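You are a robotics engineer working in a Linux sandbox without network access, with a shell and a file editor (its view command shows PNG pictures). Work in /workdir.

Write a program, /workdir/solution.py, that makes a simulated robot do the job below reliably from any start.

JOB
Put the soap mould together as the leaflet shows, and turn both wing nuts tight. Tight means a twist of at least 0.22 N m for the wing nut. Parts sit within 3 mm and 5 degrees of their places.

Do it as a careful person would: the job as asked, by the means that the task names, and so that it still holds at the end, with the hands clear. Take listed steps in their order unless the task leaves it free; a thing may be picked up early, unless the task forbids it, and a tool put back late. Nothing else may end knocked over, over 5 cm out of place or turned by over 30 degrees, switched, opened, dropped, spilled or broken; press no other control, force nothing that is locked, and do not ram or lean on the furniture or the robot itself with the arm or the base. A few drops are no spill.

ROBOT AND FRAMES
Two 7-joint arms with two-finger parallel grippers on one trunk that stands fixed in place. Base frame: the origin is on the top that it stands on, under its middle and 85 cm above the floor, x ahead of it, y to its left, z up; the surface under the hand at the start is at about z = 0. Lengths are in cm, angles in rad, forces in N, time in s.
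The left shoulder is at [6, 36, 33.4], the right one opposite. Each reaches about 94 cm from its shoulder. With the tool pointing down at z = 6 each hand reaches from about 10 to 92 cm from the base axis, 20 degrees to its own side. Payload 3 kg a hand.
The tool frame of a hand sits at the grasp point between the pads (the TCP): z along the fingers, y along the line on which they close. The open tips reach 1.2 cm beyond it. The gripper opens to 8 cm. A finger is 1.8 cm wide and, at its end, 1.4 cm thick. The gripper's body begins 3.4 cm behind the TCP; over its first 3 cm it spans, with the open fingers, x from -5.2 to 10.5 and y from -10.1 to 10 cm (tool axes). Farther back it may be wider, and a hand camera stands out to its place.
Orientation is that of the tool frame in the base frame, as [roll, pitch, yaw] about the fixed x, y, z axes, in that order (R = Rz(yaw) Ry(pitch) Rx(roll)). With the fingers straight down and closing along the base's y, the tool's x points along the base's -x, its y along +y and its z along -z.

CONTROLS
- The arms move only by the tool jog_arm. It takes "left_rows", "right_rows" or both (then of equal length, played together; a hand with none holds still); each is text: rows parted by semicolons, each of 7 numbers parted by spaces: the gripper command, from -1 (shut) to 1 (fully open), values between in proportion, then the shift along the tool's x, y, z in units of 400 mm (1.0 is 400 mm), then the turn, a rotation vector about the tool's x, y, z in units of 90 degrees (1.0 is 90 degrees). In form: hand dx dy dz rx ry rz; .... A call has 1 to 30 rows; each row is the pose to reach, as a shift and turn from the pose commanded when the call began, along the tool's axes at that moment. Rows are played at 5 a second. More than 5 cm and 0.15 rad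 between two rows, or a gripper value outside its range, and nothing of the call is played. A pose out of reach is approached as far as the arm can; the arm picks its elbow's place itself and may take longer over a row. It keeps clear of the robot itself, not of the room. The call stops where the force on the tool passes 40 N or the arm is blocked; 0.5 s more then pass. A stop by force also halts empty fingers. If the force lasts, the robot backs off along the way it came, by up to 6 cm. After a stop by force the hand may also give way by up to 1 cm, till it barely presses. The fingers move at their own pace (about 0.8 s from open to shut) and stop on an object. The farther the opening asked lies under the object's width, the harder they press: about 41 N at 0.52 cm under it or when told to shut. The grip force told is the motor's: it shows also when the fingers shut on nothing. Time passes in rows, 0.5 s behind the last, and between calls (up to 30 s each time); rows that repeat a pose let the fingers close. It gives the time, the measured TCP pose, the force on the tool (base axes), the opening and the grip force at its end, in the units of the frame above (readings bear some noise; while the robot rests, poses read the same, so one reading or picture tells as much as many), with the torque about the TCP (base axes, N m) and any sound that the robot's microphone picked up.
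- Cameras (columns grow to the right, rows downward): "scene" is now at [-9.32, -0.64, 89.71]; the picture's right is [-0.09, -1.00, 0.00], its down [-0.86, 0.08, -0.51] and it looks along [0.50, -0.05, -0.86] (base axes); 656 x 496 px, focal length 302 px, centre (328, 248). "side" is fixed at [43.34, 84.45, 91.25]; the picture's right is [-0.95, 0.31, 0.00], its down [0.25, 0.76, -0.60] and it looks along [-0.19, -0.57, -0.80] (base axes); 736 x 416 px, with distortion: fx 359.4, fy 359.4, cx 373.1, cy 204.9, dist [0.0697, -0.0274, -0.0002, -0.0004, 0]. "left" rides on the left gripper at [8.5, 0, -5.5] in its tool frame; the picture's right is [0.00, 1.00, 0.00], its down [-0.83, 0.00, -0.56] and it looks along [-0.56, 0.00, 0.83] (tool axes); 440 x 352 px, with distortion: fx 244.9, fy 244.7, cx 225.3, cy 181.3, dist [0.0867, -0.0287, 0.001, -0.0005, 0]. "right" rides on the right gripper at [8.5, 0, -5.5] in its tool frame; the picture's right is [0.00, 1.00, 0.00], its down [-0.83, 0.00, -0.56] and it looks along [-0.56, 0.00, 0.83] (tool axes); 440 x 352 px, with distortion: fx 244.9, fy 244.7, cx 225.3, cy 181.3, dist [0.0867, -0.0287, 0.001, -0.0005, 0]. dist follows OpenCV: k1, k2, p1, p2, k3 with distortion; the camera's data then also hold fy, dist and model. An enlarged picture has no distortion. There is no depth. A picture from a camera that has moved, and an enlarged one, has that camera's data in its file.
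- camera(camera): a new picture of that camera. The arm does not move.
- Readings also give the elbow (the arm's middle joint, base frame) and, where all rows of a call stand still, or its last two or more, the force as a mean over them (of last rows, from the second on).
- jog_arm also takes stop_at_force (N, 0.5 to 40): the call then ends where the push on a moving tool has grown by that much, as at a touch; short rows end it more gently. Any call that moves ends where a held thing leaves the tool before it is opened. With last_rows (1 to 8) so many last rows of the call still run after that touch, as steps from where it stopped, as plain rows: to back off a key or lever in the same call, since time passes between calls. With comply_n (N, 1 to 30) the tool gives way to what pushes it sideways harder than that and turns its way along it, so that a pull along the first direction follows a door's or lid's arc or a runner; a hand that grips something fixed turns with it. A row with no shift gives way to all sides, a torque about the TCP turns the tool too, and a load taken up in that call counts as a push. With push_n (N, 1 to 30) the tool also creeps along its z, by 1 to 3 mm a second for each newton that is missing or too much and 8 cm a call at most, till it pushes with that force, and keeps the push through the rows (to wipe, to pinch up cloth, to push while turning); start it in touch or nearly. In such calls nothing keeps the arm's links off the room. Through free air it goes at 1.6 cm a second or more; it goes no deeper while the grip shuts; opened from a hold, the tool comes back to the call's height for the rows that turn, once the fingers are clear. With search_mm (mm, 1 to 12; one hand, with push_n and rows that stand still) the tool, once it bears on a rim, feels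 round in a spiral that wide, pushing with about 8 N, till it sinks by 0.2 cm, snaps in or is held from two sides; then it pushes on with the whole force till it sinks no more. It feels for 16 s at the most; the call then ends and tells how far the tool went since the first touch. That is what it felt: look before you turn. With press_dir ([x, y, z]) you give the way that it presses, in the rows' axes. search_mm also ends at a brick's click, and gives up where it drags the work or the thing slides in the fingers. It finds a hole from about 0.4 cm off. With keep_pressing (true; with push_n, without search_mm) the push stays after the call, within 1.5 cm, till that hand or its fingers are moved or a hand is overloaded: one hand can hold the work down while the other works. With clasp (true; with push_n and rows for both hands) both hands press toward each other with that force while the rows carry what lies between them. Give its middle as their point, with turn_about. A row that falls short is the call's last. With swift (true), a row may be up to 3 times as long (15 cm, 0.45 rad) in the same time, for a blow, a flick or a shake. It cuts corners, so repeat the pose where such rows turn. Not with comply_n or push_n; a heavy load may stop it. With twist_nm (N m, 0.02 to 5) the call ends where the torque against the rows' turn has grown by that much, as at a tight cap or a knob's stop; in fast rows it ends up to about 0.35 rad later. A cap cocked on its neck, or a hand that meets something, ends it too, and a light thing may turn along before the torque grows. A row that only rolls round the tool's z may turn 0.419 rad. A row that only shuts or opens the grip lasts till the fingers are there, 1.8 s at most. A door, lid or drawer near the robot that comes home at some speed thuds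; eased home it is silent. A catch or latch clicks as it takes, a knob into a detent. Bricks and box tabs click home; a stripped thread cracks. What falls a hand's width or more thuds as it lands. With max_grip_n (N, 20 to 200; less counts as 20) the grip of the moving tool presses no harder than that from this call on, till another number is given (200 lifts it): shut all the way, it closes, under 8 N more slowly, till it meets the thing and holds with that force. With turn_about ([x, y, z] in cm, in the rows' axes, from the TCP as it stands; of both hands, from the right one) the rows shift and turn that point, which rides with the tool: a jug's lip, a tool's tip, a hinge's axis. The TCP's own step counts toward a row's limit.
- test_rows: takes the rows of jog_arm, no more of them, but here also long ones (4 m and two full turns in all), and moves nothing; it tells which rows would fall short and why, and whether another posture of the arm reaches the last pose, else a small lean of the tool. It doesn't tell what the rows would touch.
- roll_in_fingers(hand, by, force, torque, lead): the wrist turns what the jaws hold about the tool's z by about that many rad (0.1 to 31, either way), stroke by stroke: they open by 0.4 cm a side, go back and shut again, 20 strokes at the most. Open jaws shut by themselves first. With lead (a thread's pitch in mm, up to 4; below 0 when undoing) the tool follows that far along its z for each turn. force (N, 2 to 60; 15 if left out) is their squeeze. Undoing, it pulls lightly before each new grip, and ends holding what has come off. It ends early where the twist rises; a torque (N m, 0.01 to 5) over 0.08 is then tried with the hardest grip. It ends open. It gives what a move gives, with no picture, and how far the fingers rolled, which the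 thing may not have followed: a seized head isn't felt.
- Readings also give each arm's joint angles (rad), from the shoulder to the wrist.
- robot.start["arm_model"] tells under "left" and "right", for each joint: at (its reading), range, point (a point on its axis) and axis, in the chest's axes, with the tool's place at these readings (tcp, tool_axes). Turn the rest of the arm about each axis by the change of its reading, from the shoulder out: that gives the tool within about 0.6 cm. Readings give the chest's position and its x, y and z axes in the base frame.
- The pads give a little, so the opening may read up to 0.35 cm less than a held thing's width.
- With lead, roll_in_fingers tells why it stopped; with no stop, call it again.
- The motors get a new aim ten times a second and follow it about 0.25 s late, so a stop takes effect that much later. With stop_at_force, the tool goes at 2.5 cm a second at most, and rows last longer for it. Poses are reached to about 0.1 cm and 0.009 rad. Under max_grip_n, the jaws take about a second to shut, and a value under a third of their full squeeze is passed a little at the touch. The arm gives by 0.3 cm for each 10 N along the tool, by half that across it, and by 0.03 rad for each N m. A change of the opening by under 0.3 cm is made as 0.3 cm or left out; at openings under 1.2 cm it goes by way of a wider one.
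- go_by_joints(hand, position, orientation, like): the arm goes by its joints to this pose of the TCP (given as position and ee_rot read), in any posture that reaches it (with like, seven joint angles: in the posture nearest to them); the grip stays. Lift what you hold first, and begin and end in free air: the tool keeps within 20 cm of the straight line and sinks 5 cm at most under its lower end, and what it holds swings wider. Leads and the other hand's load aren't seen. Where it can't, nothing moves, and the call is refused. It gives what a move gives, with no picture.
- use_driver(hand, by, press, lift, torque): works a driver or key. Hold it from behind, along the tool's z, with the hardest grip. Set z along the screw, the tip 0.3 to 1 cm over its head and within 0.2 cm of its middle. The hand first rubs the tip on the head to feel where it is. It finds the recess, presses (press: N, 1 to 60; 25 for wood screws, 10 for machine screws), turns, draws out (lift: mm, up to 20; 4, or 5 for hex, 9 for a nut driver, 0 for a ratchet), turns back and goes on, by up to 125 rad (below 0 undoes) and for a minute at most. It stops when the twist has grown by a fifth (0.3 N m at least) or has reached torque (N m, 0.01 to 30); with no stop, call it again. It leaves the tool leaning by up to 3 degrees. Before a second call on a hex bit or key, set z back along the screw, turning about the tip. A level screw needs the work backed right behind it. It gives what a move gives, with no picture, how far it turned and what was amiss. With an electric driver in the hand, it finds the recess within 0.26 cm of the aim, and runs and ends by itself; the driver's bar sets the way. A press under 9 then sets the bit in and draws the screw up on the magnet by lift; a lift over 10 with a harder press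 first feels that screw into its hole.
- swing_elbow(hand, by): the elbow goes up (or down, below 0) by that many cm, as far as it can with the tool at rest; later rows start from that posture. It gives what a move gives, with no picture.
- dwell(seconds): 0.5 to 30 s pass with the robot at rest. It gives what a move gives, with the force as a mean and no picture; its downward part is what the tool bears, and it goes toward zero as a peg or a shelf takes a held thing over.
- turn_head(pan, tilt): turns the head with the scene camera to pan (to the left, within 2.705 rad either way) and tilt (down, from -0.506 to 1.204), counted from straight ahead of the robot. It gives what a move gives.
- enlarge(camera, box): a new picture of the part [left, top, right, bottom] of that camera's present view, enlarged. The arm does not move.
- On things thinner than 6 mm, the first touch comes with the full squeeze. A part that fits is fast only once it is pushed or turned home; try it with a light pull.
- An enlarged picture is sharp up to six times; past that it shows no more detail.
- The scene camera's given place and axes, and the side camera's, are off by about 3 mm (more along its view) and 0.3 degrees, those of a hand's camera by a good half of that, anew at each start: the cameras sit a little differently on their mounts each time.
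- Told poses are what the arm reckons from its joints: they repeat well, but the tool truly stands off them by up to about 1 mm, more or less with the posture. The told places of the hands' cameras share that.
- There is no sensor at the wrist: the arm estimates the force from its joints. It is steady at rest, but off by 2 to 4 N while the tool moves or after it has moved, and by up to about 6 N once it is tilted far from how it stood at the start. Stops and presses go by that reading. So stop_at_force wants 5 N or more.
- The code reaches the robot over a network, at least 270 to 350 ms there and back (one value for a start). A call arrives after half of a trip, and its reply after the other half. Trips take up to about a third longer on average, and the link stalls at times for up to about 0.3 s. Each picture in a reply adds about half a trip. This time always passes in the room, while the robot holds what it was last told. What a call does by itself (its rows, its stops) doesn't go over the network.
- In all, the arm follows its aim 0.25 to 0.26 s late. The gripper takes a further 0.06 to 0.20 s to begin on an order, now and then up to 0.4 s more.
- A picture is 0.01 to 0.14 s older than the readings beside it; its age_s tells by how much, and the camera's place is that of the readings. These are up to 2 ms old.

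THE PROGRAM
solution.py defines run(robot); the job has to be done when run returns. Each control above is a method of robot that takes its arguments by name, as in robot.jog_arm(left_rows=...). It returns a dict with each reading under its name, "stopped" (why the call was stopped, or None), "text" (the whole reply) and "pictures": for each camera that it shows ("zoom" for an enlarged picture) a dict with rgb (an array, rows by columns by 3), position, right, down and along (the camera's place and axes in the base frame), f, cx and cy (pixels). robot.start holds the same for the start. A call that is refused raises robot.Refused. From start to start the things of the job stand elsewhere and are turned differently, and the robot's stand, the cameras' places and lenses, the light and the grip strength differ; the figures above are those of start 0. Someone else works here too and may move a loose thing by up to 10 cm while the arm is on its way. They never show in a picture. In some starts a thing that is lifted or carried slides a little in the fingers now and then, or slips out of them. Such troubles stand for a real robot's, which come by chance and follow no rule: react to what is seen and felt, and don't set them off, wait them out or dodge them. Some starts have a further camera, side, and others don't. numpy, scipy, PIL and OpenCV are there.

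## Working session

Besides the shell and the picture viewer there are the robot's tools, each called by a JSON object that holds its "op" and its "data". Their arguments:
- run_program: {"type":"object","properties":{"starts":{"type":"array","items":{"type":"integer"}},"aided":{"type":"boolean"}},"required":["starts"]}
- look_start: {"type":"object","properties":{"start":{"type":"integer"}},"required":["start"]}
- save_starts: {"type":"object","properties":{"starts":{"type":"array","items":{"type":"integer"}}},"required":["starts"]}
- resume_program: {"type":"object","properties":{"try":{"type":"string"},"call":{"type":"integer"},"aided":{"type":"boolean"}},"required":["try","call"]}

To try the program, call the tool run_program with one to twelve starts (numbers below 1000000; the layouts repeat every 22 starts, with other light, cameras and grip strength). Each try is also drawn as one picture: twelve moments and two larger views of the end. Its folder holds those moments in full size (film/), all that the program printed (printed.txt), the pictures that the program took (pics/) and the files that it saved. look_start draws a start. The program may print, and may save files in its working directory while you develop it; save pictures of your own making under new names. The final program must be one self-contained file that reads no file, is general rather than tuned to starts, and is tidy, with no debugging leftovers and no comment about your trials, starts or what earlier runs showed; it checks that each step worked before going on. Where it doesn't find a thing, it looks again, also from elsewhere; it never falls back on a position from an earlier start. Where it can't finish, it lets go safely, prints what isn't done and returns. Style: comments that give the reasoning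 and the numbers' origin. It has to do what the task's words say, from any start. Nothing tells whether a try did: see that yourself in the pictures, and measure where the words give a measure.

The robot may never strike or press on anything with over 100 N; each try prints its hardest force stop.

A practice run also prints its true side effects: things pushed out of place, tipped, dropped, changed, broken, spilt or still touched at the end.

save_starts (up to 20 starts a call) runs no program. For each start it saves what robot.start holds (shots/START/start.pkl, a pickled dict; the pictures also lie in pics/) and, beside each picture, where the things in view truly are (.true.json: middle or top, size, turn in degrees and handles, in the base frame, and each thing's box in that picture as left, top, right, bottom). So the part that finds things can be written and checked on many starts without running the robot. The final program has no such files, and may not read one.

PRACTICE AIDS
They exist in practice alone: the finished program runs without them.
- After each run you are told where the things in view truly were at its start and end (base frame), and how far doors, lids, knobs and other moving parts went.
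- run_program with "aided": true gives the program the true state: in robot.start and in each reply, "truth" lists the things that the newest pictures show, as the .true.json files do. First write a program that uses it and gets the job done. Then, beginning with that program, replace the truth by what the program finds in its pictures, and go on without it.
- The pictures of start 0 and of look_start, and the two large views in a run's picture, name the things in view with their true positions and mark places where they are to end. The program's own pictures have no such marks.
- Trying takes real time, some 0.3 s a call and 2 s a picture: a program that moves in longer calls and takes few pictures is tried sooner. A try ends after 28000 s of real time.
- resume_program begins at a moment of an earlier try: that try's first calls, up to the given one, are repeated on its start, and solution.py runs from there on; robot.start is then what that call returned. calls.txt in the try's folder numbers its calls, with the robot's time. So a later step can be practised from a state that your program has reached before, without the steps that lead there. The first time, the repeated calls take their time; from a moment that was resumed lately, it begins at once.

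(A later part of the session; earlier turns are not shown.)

{"op": "run_program", "data": {"starts": [187,188,189,190,191,192,193,203]}}

```text
start 187: the program ran to its end; ended at 1046 s after 575 calls; force stops 0; side effects: none; picture: runs/055_start187/film.png
truly, at the start (base frame, cm): mould side middle [33.3, 28.8, 3.7], turned 0.0 degrees; mould side middle [33.3, 21.0, 3.7], turned 0.0 degrees; long divider middle [33.3, 24.9, 3.7], turned 0.0 degrees; mould end middle [35.3, -13.7, 3.4], turned 0.0 degrees; mould end middle [35.3, -17.0, 3.4], turned 0.0 degrees; cross divider middle [35.3, -19.9, 3.4], turned 0.0 degrees; cross divider middle [35.3, -22.6, 3.4], turned 0.0 degrees; cross divider middle [35.3, -25.3, 3.4], turned 0.0 degrees; clamp block middle [23.1, 13.1, 3.6], turned -90.0 degrees; clamp block middle [23.1, 5.1, 3.6], turned -90.0 degrees; wing nut middle [23.5, -11.1, 1.7], turned -111.0 degrees; wing nut middle [21.9, -17.3, 1.7], turned 77.0 degrees; stain spray trigger middle [50.3, 20.3, 18.3], turned to -0.0 degrees (shut 0.0, open 18.0); sprayer pump handle middle [63.0, 7.0, 24.1], slid to 0.0 (shut 0.0, open 9.0); stain spray middle [53.5, 20.8, 11.8], turned -170.0 degrees; sprayer trigger button middle [63.0, 1.2, 21.0], slid to -0.0 (shut 0.0, open 0.4)
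truly, at the end (base frame, cm): mould side middle [30.9, 3.2, 4.6], turned 90.0 degrees; mould side middle [42.6, 3.1, 4.6], turned -90.0 degrees; long divider middle [36.7, 3.2, 4.6], turned -90.0 degrees; mould end middle [36.8, 12.0, 4.9], turned -1.0 degrees; mould end middle [36.7, -5.6, 4.9], turned 0.0 degrees; cross divider middle [36.8, 3.1, 4.9], turned 0.0 degrees; cross divider middle [36.8, 7.4, 4.9], turned -1.0 degrees; cross divider middle [36.8, -1.1, 4.9], turned 179.0 degrees; clamp block middle [36.8, 13.9, 5.4], turned 89.0 degrees; clamp block middle [36.6, -7.5, 5.4], turned -91.0 degrees; wing nut middle [36.6, -8.2, 9.1], turned -33.0 degrees; wing nut middle [36.8, 14.6, 9.1], turned -155.0 degrees; water pitcher middle [28.6, 79.0, 8.5], turned -125.0 degrees; detergent pump middle [64.1, 78.0, 22.9], slid to -0.0 (shut 0.0, open 1.3); softener pump middle [64.0, 64.0, 22.9], slid to -0.0 (shut 0.0, open 1.3); hand-crank washer lid middle [52.8, 105.0, 24.0], turned to -0.0 degrees (shut 0.0, open 100.0)
truly, parts that move: stain spray trigger turns from 0 (shut) to 18 (open) degrees: -0 at the start, -0 to -0 on the way, -0 at the end; sprayer pump handle slides from 0 (shut) to 90 (open) mm: 0 at the start, 0 to 0 on the way, 0 at the end; sprayer trigger button slides from 0 (shut) to 4 (open) mm: -0 at the start, -0 to -0 on the way, -0 at the end; grater drum turns from 0 (shut) to 360 (open) degrees: 0 at the start, 0 to 0 on the way, 0 at the end; soap flaker crank turns from 0 (shut) to 360 (open) degrees: 0 at the start, 0 to 0 on the way, 0 at the end; softener pump slides from 0 (shut) to 13 (open) mm: -0 at the start, -0 to -0 on the way, -0 at the end; detergent pump slides from 0 (shut) to 13 (open) mm: -0 at the start, -0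 to -0 on the way, -0 at the end; hand-crank washer lid turns from 0 (shut) to 100 (open) degrees: -0 at the start, -0 to -0 on the way, -0 at the end
Setback: the clamp block is not in the fingers
Setback: the wing nut is not in the fingers
Setback: the left arm was stopped on its way: stopped (left hand): the held thing left the tool; the commanded pose is now the measured one
The mould is together and both wing nuts are tight.

start 188: the program ran to its end; ended at 1060 s after 559 calls; force stops 0; side effects: none; picture: runs/055_start188/film.png
truly, at the start (base frame, cm): mould side middle [28.3, 23.8, 3.7], turned 0.0 degrees; mould side middle [28.3, 16.0, 3.7], turned 0.0 degrees; long divider middle [28.3, 19.9, 3.7], turned 0.0 degrees; mould end middle [19.5, -24.5, 3.1], turned 87.0 degrees; mould end middle [30.3, -22.0, 3.4], turned 0.0 degrees; cross divider middle [30.3, -24.9, 3.4], turned 0.0 degrees; cross divider middle [30.3, -27.6, 3.4], turned 0.0 degrees; cross divider middle [30.3, -30.3, 3.4], turned 0.0 degrees; clamp block middle [18.1, 8.2, 3.6], turned -90.0 degrees; clamp block middle [18.1, 0.2, 3.6], turned -90.0 degrees; wing nut middle [20.9, -12.6, 1.7], turned -71.0 degrees; wing nut middle [15.2, -13.4, 1.7], turned 158.0 degrees; sprayer pump handle middle [58.0, 2.0, 24.1], slid to 0.0 (shut 0.0, open 9.0); sprayer vent button middle [61.4, 2.0, 19.0], slid to -0.0 (shut 0.0, open 0.4); shutter crank middle [65.1, -28.0, 38.4], turned to 0.0 degrees (shut 0.0, open 360.0); sprayer trigger button middle [58.0, -3.8, 21.0], slid to -0.0 (shut 0.0, open 0.4)
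truly, at the end (base frame, cm): mould side middle [25.9, -1.8, 4.6], turned -90.0 degrees; mould side middle [37.5, -1.9, 4.6], turned -90.0 degrees; long divider middle [31.7, -1.8, 4.6], turned -90.0 degrees; mould end middle [31.6, -10.6, 4.9], turned 0.0 degrees; mould end middle [31.7, 7.0, 4.9], turned 180.0 degrees; cross divider middle [31.7, -1.8, 4.9], turned 0.0 degrees; cross divider middle [31.7, 2.3, 4.9], turned 0.0 degrees; cross divider middle [31.7, -6.1, 4.9], turned 179.0 degrees; clamp block middle [31.7, 8.9, 5.4], turned 89.0 degrees; clamp block middle [31.6, -12.5, 5.4], turned -90.0 degrees; wing nut middle [31.6, -13.2, 9.1], turned -42.0 degrees; wing nut middle [31.7, 9.6, 9.1], turned 138.0 degrees; detergent pump middle [59.0, 73.0, 22.9], slid to -0.0 (shut 0.0, open 1.3); hand-crank washer lid middle [47.8, 100.0, 24.0], turned to -0.0 degrees (shut 0.0, open 100.0); water pitcher middle [23.6, 74.0, 8.5], turned -125.0 degrees; softener pump middle [59.0, 59.0, 22.9], slid to -0.0 (shut 0.0, open 1.3)
truly, parts that move: sprayer pump handle slides from 0 (shut) to 90 (open) mm: 0 at the start, 0 to 0 on the way, 0 at the end; sprayer vent button slides from 0 (shut) to 4 (open) mm: -0 at the start, -0 to -0 on the way, -0 at the end; shutter crank turns from 0 (shut) to 360 (open) degrees: 0 at the start, 0 to 0 on the way, 0 at the end; sprayer trigger button slides from 0 (shut) to 4 (open) mm: -0 at the start, -0 to -0 on the way, -0 at the end; stain spray trigger turns from 0 (shut) to 18 (open) degrees: -0 at the start, -0 to -0 on the way, -0 at the end; grater drum turns from 0 (shut) to 360 (open) degrees: 0 at the start, 0 to 0 on the way, 0 at the end; soap flaker crank turns from 0 (shut) to 360 (open) degrees: 0 at the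 start, 0 to 0 on the way, 0 at the end; flake drawer slides from 0 (shut) to 80 (open) mm: 0 at the start, 0 to 0 on the way, 0 at the end
The mould is together and both wing nuts are tight.

start 189: the program ran to its end; ended at 1014 s after 538 calls; force stops 0; side effects: none; picture: runs/055_start189/film.png
truly, at the start (base frame, cm): mould side middle [33.3, 18.8, 3.7], turned 0.0 degrees; mould side middle [33.3, 11.0, 3.7], turned 0.0 degrees; long divider middle [33.3, 14.9, 3.7], turned 0.0 degrees; mould end middle [35.3, -23.7, 3.4], turned 0.0 degrees; mould end middle [18.8, -26.8, 3.0], turned -6.0 degrees; cross divider middle [35.3, -29.9, 3.4], turned 0.0 degrees; cross divider middle [35.3, -32.6, 3.4], turned 0.0 degrees; cross divider middle [35.3, -35.3, 3.4], turned 0.0 degrees; clamp block middle [23.1, 3.2, 3.6], turned -90.0 degrees; clamp block middle [23.1, -4.8, 3.6], turned -90.0 degrees; wing nut middle [22.1, -19.9, 1.7], turned -158.0 degrees; wing nut middle [25.0, -33.7, 1.7], turned 96.0 degrees; sprayer pump handle middle [63.0, -3.0, 24.1], slid to 0.0 (shut 0.0, open 9.0); sprayer trigger button middle [63.0, -8.8, 21.0], slid to -0.0 (shut 0.0, open 0.4); shutter crank middle [70.1, -33.0, 38.4], turned to 0.0 degrees (shut 0.0, open 360.0); stain spray trigger middle [50.3, 10.3, 18.3], turned to -0.0 degrees (shut 0.0, open 18.0)
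truly, at the end (base frame, cm): mould side middle [30.9, -6.8, 4.6], turned -90.0 degrees; mould side middle [42.5, -6.8, 4.6], turned -90.0 degrees; long divider middle [36.7, -6.8, 4.6], turned -90.0 degrees; mould end middle [36.6, 2.0, 4.9], turned 0.0 degrees; mould end middle [36.7, -15.7, 4.9], turned 0.0 degrees; cross divider middle [36.7, -6.9, 4.9], turned 0.0 degrees; cross divider middle [36.6, -2.6, 4.9], turned 0.0 degrees; cross divider middle [36.6, -11.1, 4.9], turned 0.0 degrees; clamp block middle [36.6, -17.6, 5.4], turned -90.0 degrees; clamp block middle [36.7, 3.9, 5.4], turned 90.0 degrees; wing nut middle [36.7, 4.6, 9.1], turned -68.0 degrees; wing nut middle [36.7, -18.2, 9.1], turned 39.0 degrees; hand-crank washer lid middle [52.8, 95.0, 24.0], turned to -0.0 degrees (shut 0.0, open 100.0); water pitcher middle [28.6, 69.0, 8.5], turned -125.0 degrees; detergent pump middle [64.0, 68.0, 22.9], slid to -0.0 (shut 0.0, open 1.3); grater drum middle [38.0, -48.0, 13.5], turned to 0.0 degrees (shut 0.0, open 360.0)
truly, parts that move: sprayer pump handle slides from 0 (shut) to 90 (open) mm: 0 at the start, 0 to 0 on the way, 0 at the end; sprayer trigger button slides from 0 (shut) to 4 (open) mm: -0 at the start, -0 to -0 on the way, -0 at the end; shutter crank turns from 0 (shut) to 360 (open) degrees: 0 at the start, 0 to 0 on the way, 0 at the end; stain spray trigger turns from 0 (shut) to 18 (open) degrees: -0 at the start, -0 to -0 on the way, -0 at the end; soap flaker crank turns from 0 (shut) to 360 (open) degrees: 0 at the start, 0 to 0 on the way, 0 at the end; grater drum turns from 0 (shut) to 360 (open) degrees: 0 at the start, 0 to 0 on the way, 0 at the end; softener pump slides from 0 (shut) to 13 (open) mm: -0 at the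 start, -0 to -0 on the way, -0 at the end; hand-crank washer lid turns from 0 (shut) to 100 (open) degrees: -0 at the start, -0 to -0 on the way, -0 at the end
The mould is together and both wing nuts are tight.

start 190: the program ran to its end; ended at 1094 s after 576 calls; force stops 0; side effects: none; picture: runs/055_start190/film.png
truly, at the start (base frame, cm): mould side middle [33.3, 23.8, 3.7], turned 0.0 degrees; mould side middle [33.3, 16.0, 3.7], turned 0.0 degrees; long divider middle [33.3, 19.9, 3.7], turned 0.0 degrees; mould end middle [35.3, -18.7, 3.4], turned 0.0 degrees; mould end middle [35.3, -22.0, 3.4], turned 0.0 degrees; cross divider middle [35.3, -24.9, 3.4], turned 0.0 degrees; cross divider middle [35.3, -27.6, 3.4], turned 0.0 degrees; cross divider middle [35.3, -30.3, 3.4], turned 0.0 degrees; clamp block middle [23.1, 8.1, 3.6], turned -90.0 degrees; clamp block middle [23.1, 0.1, 3.6], turned -90.0 degrees; wing nut middle [18.7, -18.7, 0.8], turned -68.0 degrees; wing nut middle [24.1, -22.8, 1.7], turned -124.0 degrees; stain spray trigger middle [50.3, 15.3, 18.3], turned to -0.0 degrees (shut 0.0, open 18.0); stain spray middle [53.5, 15.8, 11.8], turned -170.0 degrees; sprayer pump handle middle [63.0, 2.0, 24.1], slid to 0.0 (shut 0.0, open 9.0); grater drum middle [38.0, -43.0, 13.5], turned to 0.0 degrees (shut 0.0, open 360.0)
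truly, at the end (base frame, cm): mould side middle [30.9, -1.8, 4.6], turned 89.0 degrees; mould side middle [42.5, -1.9, 4.6], turned -91.0 degrees; long divider middle [36.8, -1.8, 4.6], turned -90.0 degrees; mould end middle [36.9, 7.0, 4.9], turned 180.0 degrees; mould end middle [36.6, -10.7, 4.9], turned -1.0 degrees; cross divider middle [36.7, -1.9, 4.9], turned -1.0 degrees; cross divider middle [36.8, 2.3, 4.9], turned -1.0 degrees; cross divider middle [36.7, -6.1, 4.9], turned 179.0 degrees; clamp block middle [36.9, 8.9, 5.4], turned 90.0 degrees; clamp block middle [36.7, -12.6, 5.4], turned -90.0 degrees; wing nut middle [36.6, -13.2, 9.1], turned -179.0 degrees; wing nut middle [36.8, 9.6, 9.1], turned -5.0 degrees; water pitcher middle [28.6, 74.0, 8.5], turned -125.0 degrees; hand-crank washer lid middle [52.8, 100.0, 24.0], turned to -0.0 degrees (shut 0.0, open 100.0); washer crank middle [33.9, 100.0, 6.8], turned to -0.0 degrees (shut 0.0, open 360.0); grater drum middle [38.0, -43.0, 13.5], turned to 0.0 degrees (shut 0.0, open 360.0)
truly, parts that move: stain spray trigger turns from 0 (shut) to 18 (open) degrees: -0 at the start, -0 to -0 on the way, -0 at the end; sprayer pump handle slides from 0 (shut) to 90 (open) mm: 0 at the start, 0 to 0 on the way, 0 at the end; grater drum turns from 0 (shut) to 360 (open) degrees: 0 at the start, 0 to 0 on the way, 0 at the end; shutter crank turns from 0 (shut) to 360 (open) degrees: 0 at the start, 0 to 0 on the way, 0 at the end; sprayer trigger button slides from 0 (shut) to 4 (open) mm: -0 at the start, -0 to -0 on the way, -0 at the end; soap flaker crank turns from 0 (shut) to 360 (open) degrees: 0 at the start, 0 to 0 on the way, 0 at the end; flake drawer slides from 0 (shut) to 80 (open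) mm: 0 at the start, 0 to 0 on the way, 0 at the end; hand-crank washer lid turns from 0 (shut) to 100 (open) degrees: -0 at the start, -0 to -0 on the way, -0 at the end
Setback: the end is not in the fingers
Setback: the end is not in the fingers
Setback: the wing nut is not in the fingers
The mould is together and both wing nuts are tight.

start 191: the program ran to its end; ended at 1165 s after 603 calls; force stops 0; side effects: none; picture: runs/055_start191/film.png
truly, at the start (base frame, cm): mould side middle [28.3, 28.8, 3.7], turned 0.0 degrees; mould side middle [28.3, 21.0, 3.7], turned 0.0 degrees; long divider middle [28.3, 24.9, 3.7], turned 0.0 degrees; mould end middle [30.3, -13.7, 3.4], turned 0.0 degrees; mould end middle [30.3, -17.0, 3.4], turned 0.0 degrees; cross divider middle [30.3, -19.9, 3.4], turned 0.0 degrees; cross divider middle [30.3, -22.6, 3.4], turned 0.0 degrees; cross divider middle [30.3, -25.3, 3.4], turned 0.0 degrees; clamp block middle [18.1, 13.2, 3.6], turned -90.0 degrees; clamp block middle [20.4, -8.9, 3.6], turned 82.0 degrees; wing nut middle [18.3, -24.0, 1.7], turned 43.0 degrees; wing nut middle [14.3, -19.0, 0.8], turned 52.0 degrees; shutter crank middle [65.1, -23.0, 38.4], turned to 0.0 degrees (shut 0.0, open 360.0); sprayer pump handle middle [58.0, 7.0, 24.1], slid to 0.0 (shut 0.0, open 9.0); sprayer vent button middle [61.4, 7.0, 19.0], slid to -0.0 (shut 0.0, open 0.4); stain spray trigger middle [45.3, 20.3, 18.3], turned to -0.0 degrees (shut 0.0, open 18.0)
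truly, at the end (base frame, cm): mould side middle [25.9, 3.2, 4.6], turned 89.0 degrees; mould side middle [37.5, 3.0, 4.6], turned -91.0 degrees; long divider middle [31.7, 3.1, 4.6], turned 89.0 degrees; mould end middle [31.9, 11.9, 4.9], turned 180.0 degrees; mould end middle [31.6, -5.7, 4.9], turned 0.0 degrees; cross divider middle [31.8, 3.1, 4.9], turned 0.0 degrees; cross divider middle [31.8, 7.3, 4.9], turned 180.0 degrees; cross divider middle [31.6, -1.2, 4.9], turned -1.0 degrees; clamp block middle [31.7, 13.9, 5.4], turned 89.0 degrees; clamp block middle [31.6, -7.6, 5.4], turned -91.0 degrees; wing nut middle [31.8, 14.6, 9.1], turned -123.0 degrees; wing nut middle [31.6, -8.2, 9.1], turned -53.0 degrees; softener pump middle [59.0, 64.0, 22.9], slid to -0.0 (shut 0.0, open 1.3); water pitcher middle [23.6, 79.0, 8.5], turned -125.0 degrees; soap mould leaflet middle [42.4, 52.8, 13.3], turned -90.0 degrees; dosing cup middle [51.0, 78.0, 3.0], turned -90.0 degrees
truly, parts that move: shutter crank turns from 0 (shut) to 360 (open) degrees: 0 at the start, 0 to 0 on the way, 0 at the end; sprayer pump handle slides from 0 (shut) to 90 (open) mm: 0 at the start, 0 to 0 on the way, 0 at the end; sprayer vent button slides from 0 (shut) to 4 (open) mm: -0 at the start, -0 to -0 on the way, -0 at the end; stain spray trigger turns from 0 (shut) to 18 (open) degrees: -0 at the start, -0 to -0 on the way, -0 at the end; soap flaker crank turns from 0 (shut) to 360 (open) degrees: 0 at the start, 0 to 0 on the way, 0 at the end; flake drawer slides from 0 (shut) to 80 (open) mm: 0 at the start, 0 to 0 on the way, 0 at the end; softener pump slides from 0 (shut) to 13 (open) mm: -0 at the start, -0 to -0 on the way, -0 at the end
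Setback: the long divider is not in the fingers
Setback: the cross divider is not in the fingers
Setback: the clamp block is not in the fingers
The mould is together and both wing nuts are tight.

start 192: the program ran to its end; ended at 1128 s after 590 calls; force stops 0; side effects: none; picture: runs/055_start192/film.png
truly, at the start (base frame, cm): mould side middle [28.3, 28.8, 3.7], turned 0.0 degrees; mould side middle [28.3, 21.0, 3.7], turned 0.0 degrees; long divider middle [28.3, 24.9, 3.7], turned 0.0 degrees; mould end middle [30.3, -13.7, 3.4], turned 0.0 degrees; mould end middle [30.3, -17.0, 3.4], turned 0.0 degrees; cross divider middle [30.3, -19.9, 3.4], turned 0.0 degrees; cross divider middle [30.3, -22.6, 3.4], turned 0.0 degrees; cross divider middle [30.3, -25.3, 3.4], turned 0.0 degrees; clamp block middle [18.1, 13.2, 3.6], turned -90.0 degrees; clamp block middle [18.1, 5.2, 3.6], turned -90.0 degrees; wing nut middle [14.5, -7.6, 1.0], turned 82.0 degrees; wing nut middle [18.9, -27.0, 1.7], turned -15.0 degrees; stain spray trigger middle [45.3, 20.3, 18.3], turned to -0.0 degrees (shut 0.0, open 18.0); stain spray middle [48.5, 20.8, 11.8], turned -170.0 degrees; battery charger plug middle [70.7, -19.0, 14.0], turned -90.0 degrees; sprayer pump handle middle [58.0, 7.0, 24.1], slid to 0.0 (shut 0.0, open 9.0)
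truly, at the end (base frame, cm): mould side middle [25.9, 3.2, 4.6], turned 90.0 degrees; mould side middle [37.5, 3.1, 4.6], turned -91.0 degrees; long divider middle [31.7, 3.1, 4.6], turned -91.0 degrees; mould end middle [31.8, 12.0, 4.9], turned 179.0 degrees; mould end middle [31.6, -5.7, 4.9], turned -1.0 degrees; cross divider middle [31.7, 3.1, 4.9], turned -1.0 degrees; cross divider middle [31.8, 7.4, 4.9], turned 180.0 degrees; cross divider middle [31.7, -1.1, 4.9], turned 179.0 degrees; clamp block middle [31.8, 13.9, 5.4], turned 89.0 degrees; clamp block middle [31.7, -7.6, 5.4], turned -91.0 degrees; wing nut middle [31.6, -8.2, 9.1], turned 29.0 degrees; wing nut middle [31.8, 14.6, 9.1], turned -151.0 degrees; softener pump middle [59.0, 64.0, 22.9], slid to -0.0 (shut 0.0, open 1.3); water pitcher middle [23.6, 79.0, 8.5], turned -125.0 degrees; soap mould leaflet middle [42.4, 52.8, 13.3], turned -90.0 degrees; dosing cup middle [51.0, 78.0, 3.0], turned -90.0 degrees
truly, parts that move: stain spray trigger turns from 0 (shut) to 18 (open) degrees: -0 at the start, -0 to -0 on the way, -0 at the end; sprayer pump handle slides from 0 (shut) to 90 (open) mm: 0 at the start, 0 to 0 on the way, 0 at the end; sprayer trigger button slides from 0 (shut) to 4 (open) mm: -0 at the start, -0 to -0 on the way, -0 at the end; soap flaker crank turns from 0 (shut) to 360 (open) degrees: 0 at the start, 0 to 0 on the way, 0 at the end; flake drawer slides from 0 (shut) to 80 (open) mm: 0 at the start, 0 to 0 on the way, 0 at the end; softener pump slides from 0 (shut) to 13 (open) mm: -0 at the start, -0 to -0 on the way, -0 at the end
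The mould is together and both wing nuts are tight.

start 193: the program ran to its end; ended at 1173 s after 602 calls; force stops 0; side effects: none; picture: runs/055_start193/film.png
truly, at the start (base frame, cm): mould side middle [33.3, 23.8, 3.7], turned 0.0 degrees; mould side middle [33.3, 16.0, 3.7], turned 0.0 degrees; long divider middle [33.3, 19.9, 3.7], turned 0.0 degrees; mould end middle [35.3, -18.7, 3.4], turned 0.0 degrees; mould end middle [35.3, -22.0, 3.4], turned 0.0 degrees; cross divider middle [35.3, -24.9, 3.4], turned 0.0 degrees; cross divider middle [35.3, -27.6, 3.4], turned 0.0 degrees; cross divider middle [35.3, -30.3, 3.4], turned 0.0 degrees; clamp block middle [23.1, 8.2, 3.6], turned -90.0 degrees; clamp block middle [23.1, 0.2, 3.6], turned -90.0 degrees; wing nut middle [19.1, -7.7, 0.8], turned 5.0 degrees; wing nut middle [19.2, -21.5, 1.0], turned -93.0 degrees; sprayer pump handle middle [63.0, 2.0, 24.1], slid to 0.0 (shut 0.0, open 9.0); stain spray trigger middle [50.3, 15.3, 18.3], turned to -0.0 degrees (shut 0.0, open 18.0); stain spray middle [53.5, 15.8, 11.8], turned -170.0 degrees; sprayer trigger button middle [63.0, -3.8, 21.0], slid to -0.0 (shut 0.0, open 0.4)
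truly, at the end (base frame, cm): mould side middle [31.0, -1.9, 4.6], turned 90.0 degrees; mould side middle [42.6, -2.0, 4.6], turned -90.0 degrees; long divider middle [36.8, -1.9, 4.6], turned -90.0 degrees; mould end middle [36.9, 6.9, 4.9], turned 180.0 degrees; mould end middle [36.8, -10.8, 4.9], turned 0.0 degrees; cross divider middle [36.8, -1.9, 4.9], turned 0.0 degrees; cross divider middle [36.9, 2.3, 4.9], turned 0.0 degrees; cross divider middle [36.9, -6.2, 4.9], turned 180.0 degrees; clamp block middle [36.9, 8.8, 5.4], turned 90.0 degrees; clamp block middle [36.7, -12.6, 5.4], turned -91.0 degrees; wing nut middle [36.8, 9.5, 9.1], turned -79.0 degrees; wing nut middle [36.7, -13.3, 9.1], turned 154.0 degrees; water pitcher middle [28.6, 74.0, 8.5], turned -125.0 degrees; hand-crank washer lid middle [52.8, 100.0, 24.0], turned to -0.0 degrees (shut 0.0, open 100.0); detergent pump middle [64.0, 73.0, 22.9], slid to -0.0 (shut 0.0, open 1.3); softener pump middle [64.0, 59.0, 22.9], slid to -0.0 (shut 0.0, open 1.3)
truly, parts that move: sprayer pump handle slides from 0 (shut) to 90 (open) mm: 0 at the start, 0 to 0 on the way, 0 at the end; stain spray trigger turns from 0 (shut) to 18 (open) degrees: -0 at the start, -0 to -0 on the way, -0 at the end; sprayer trigger button slides from 0 (shut) to 4 (open) mm: -0 at the start, -0 to -0 on the way, -0 at the end; shutter crank turns from 0 (shut) to 360 (open) degrees: 0 at the start, 0 to 0 on the way, 0 at the end; grater drum turns from 0 (shut) to 360 (open) degrees: 0 at the start, 0 to 0 on the way, 0 at the end; soap flaker crank turns from 0 (shut) to 360 (open) degrees: 0 at the start, 0 to 0 on the way, 0 at the end; softener pump slides from 0 (shut) to 13 (open) mm: -0 at the start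, -0 to -0 on the way, -0 at the end; hand-crank washer lid turns from 0 (shut) to 100 (open) degrees: -0 at the start, -0 to -0 on the way, -0 at the end
The mould is together and both wing nuts are tight.

start 203: the program ran to its end; ended at 1208 s after 605 calls; force stops 0; side effects: none; picture: runs/055_start203/film.png
truly, at the start (base frame, cm): mould side middle [33.3, 23.8, 3.7], turned 0.0 degrees; mould side middle [33.3, 16.0, 3.7], turned 0.0 degrees; long divider middle [33.3, 19.9, 3.7], turned 0.0 degrees; mould end middle [35.3, -18.7, 3.4], turned 0.0 degrees; mould end middle [35.3, -22.0, 3.4], turned 0.0 degrees; cross divider middle [35.3, -24.9, 3.4], turned 0.0 degrees; cross divider middle [35.3, -27.6, 3.4], turned 0.0 degrees; cross divider middle [35.3, -30.3, 3.4], turned 0.0 degrees; clamp block middle [23.1, 8.1, 3.6], turned -90.0 degrees; clamp block middle [23.1, 0.1, 3.6], turned -90.0 degrees; wing nut middle [19.0, -25.4, 0.8], turned 171.0 degrees; wing nut middle [23.9, -10.0, 1.7], turned -8.0 degrees; sprayer pump handle middle [63.0, 2.0, 24.1], slid to 0.0 (shut 0.0, open 9.0); stain spray trigger middle [50.3, 15.3, 18.3], turned to -0.0 degrees (shut 0.0, open 18.0); grater drum middle [38.0, -43.0, 13.5], turned to 0.0 degrees (shut 0.0, open 360.0); stain spray middle [53.5, 15.8, 11.8], turned -170.0 degrees
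truly, at the end (base frame, cm): mould side middle [30.9, -1.9, 4.6], turned 89.0 degrees; mould side middle [42.5, -2.0, 4.6], turned -91.0 degrees; long divider middle [36.7, -1.9, 4.6], turned -91.0 degrees; mould end middle [36.8, 6.9, 4.9], turned 179.0 degrees; mould end middle [36.5, -10.7, 4.9], turned -1.0 degrees; cross divider middle [36.7, -1.9, 4.9], turned -1.0 degrees; cross divider middle [36.7, 2.3, 4.9], turned -1.0 degrees; cross divider middle [36.6, -6.2, 4.9], turned 179.0 degrees; clamp block middle [36.8, 8.9, 5.4], turned 89.0 degrees; clamp block middle [36.6, -12.6, 5.4], turned -91.0 degrees; wing nut middle [36.6, -13.3, 9.1], turned -21.0 degrees; wing nut middle [36.8, 9.5, 9.1], turned 6.0 degrees; water pitcher middle [28.6, 74.0, 8.5], turned -125.0 degrees; hand-crank washer lid middle [52.8, 100.0, 24.0], turned to -0.0 degrees (shut 0.0, open 100.0); detergent pump middle [64.0, 73.0, 22.9], slid to -0.0 (shut 0.0, open 1.3); softener pump middle [64.0, 59.0, 22.9], slid to -0.0 (shut 0.0, open 1.3)
truly, parts that move: sprayer pump handle slides from 0 (shut) to 90 (open) mm: 0 at the start, 0 to 0 on the way, 0 at the end; stain spray trigger turns from 0 (shut) to 18 (open) degrees: -0 at the start, -0 to -0 on the way, -0 at the end; grater drum turns from 0 (shut) to 360 (open) degrees: 0 at the start, 0 to 0 on the way, 0 at the end; shutter crank turns from 0 (shut) to 360 (open) degrees: 0 at the start, 0 to 0 on the way, 0 at the end; soap flaker crank turns from 0 (shut) to 360 (open) degrees: 0 at the start, 0 to 0 on the way, 0 at the end; flake drawer slides from 0 (shut) to 80 (open) mm: 0 at the start, 0 to 0 on the way, 0 at the end; hand-crank washer lid turns from 0 (shut) to 100 (open) degrees: -0 at the start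, -0 to -0 on the way, -0 at the end; detergent pump slides from 0 (shut) to 13 (open) mm: -0 at the start, -0 to -0 on the way, -0 at the end
Setback: the wing nut is not in the fingers
The mould is together and both wing nuts are tight.
```

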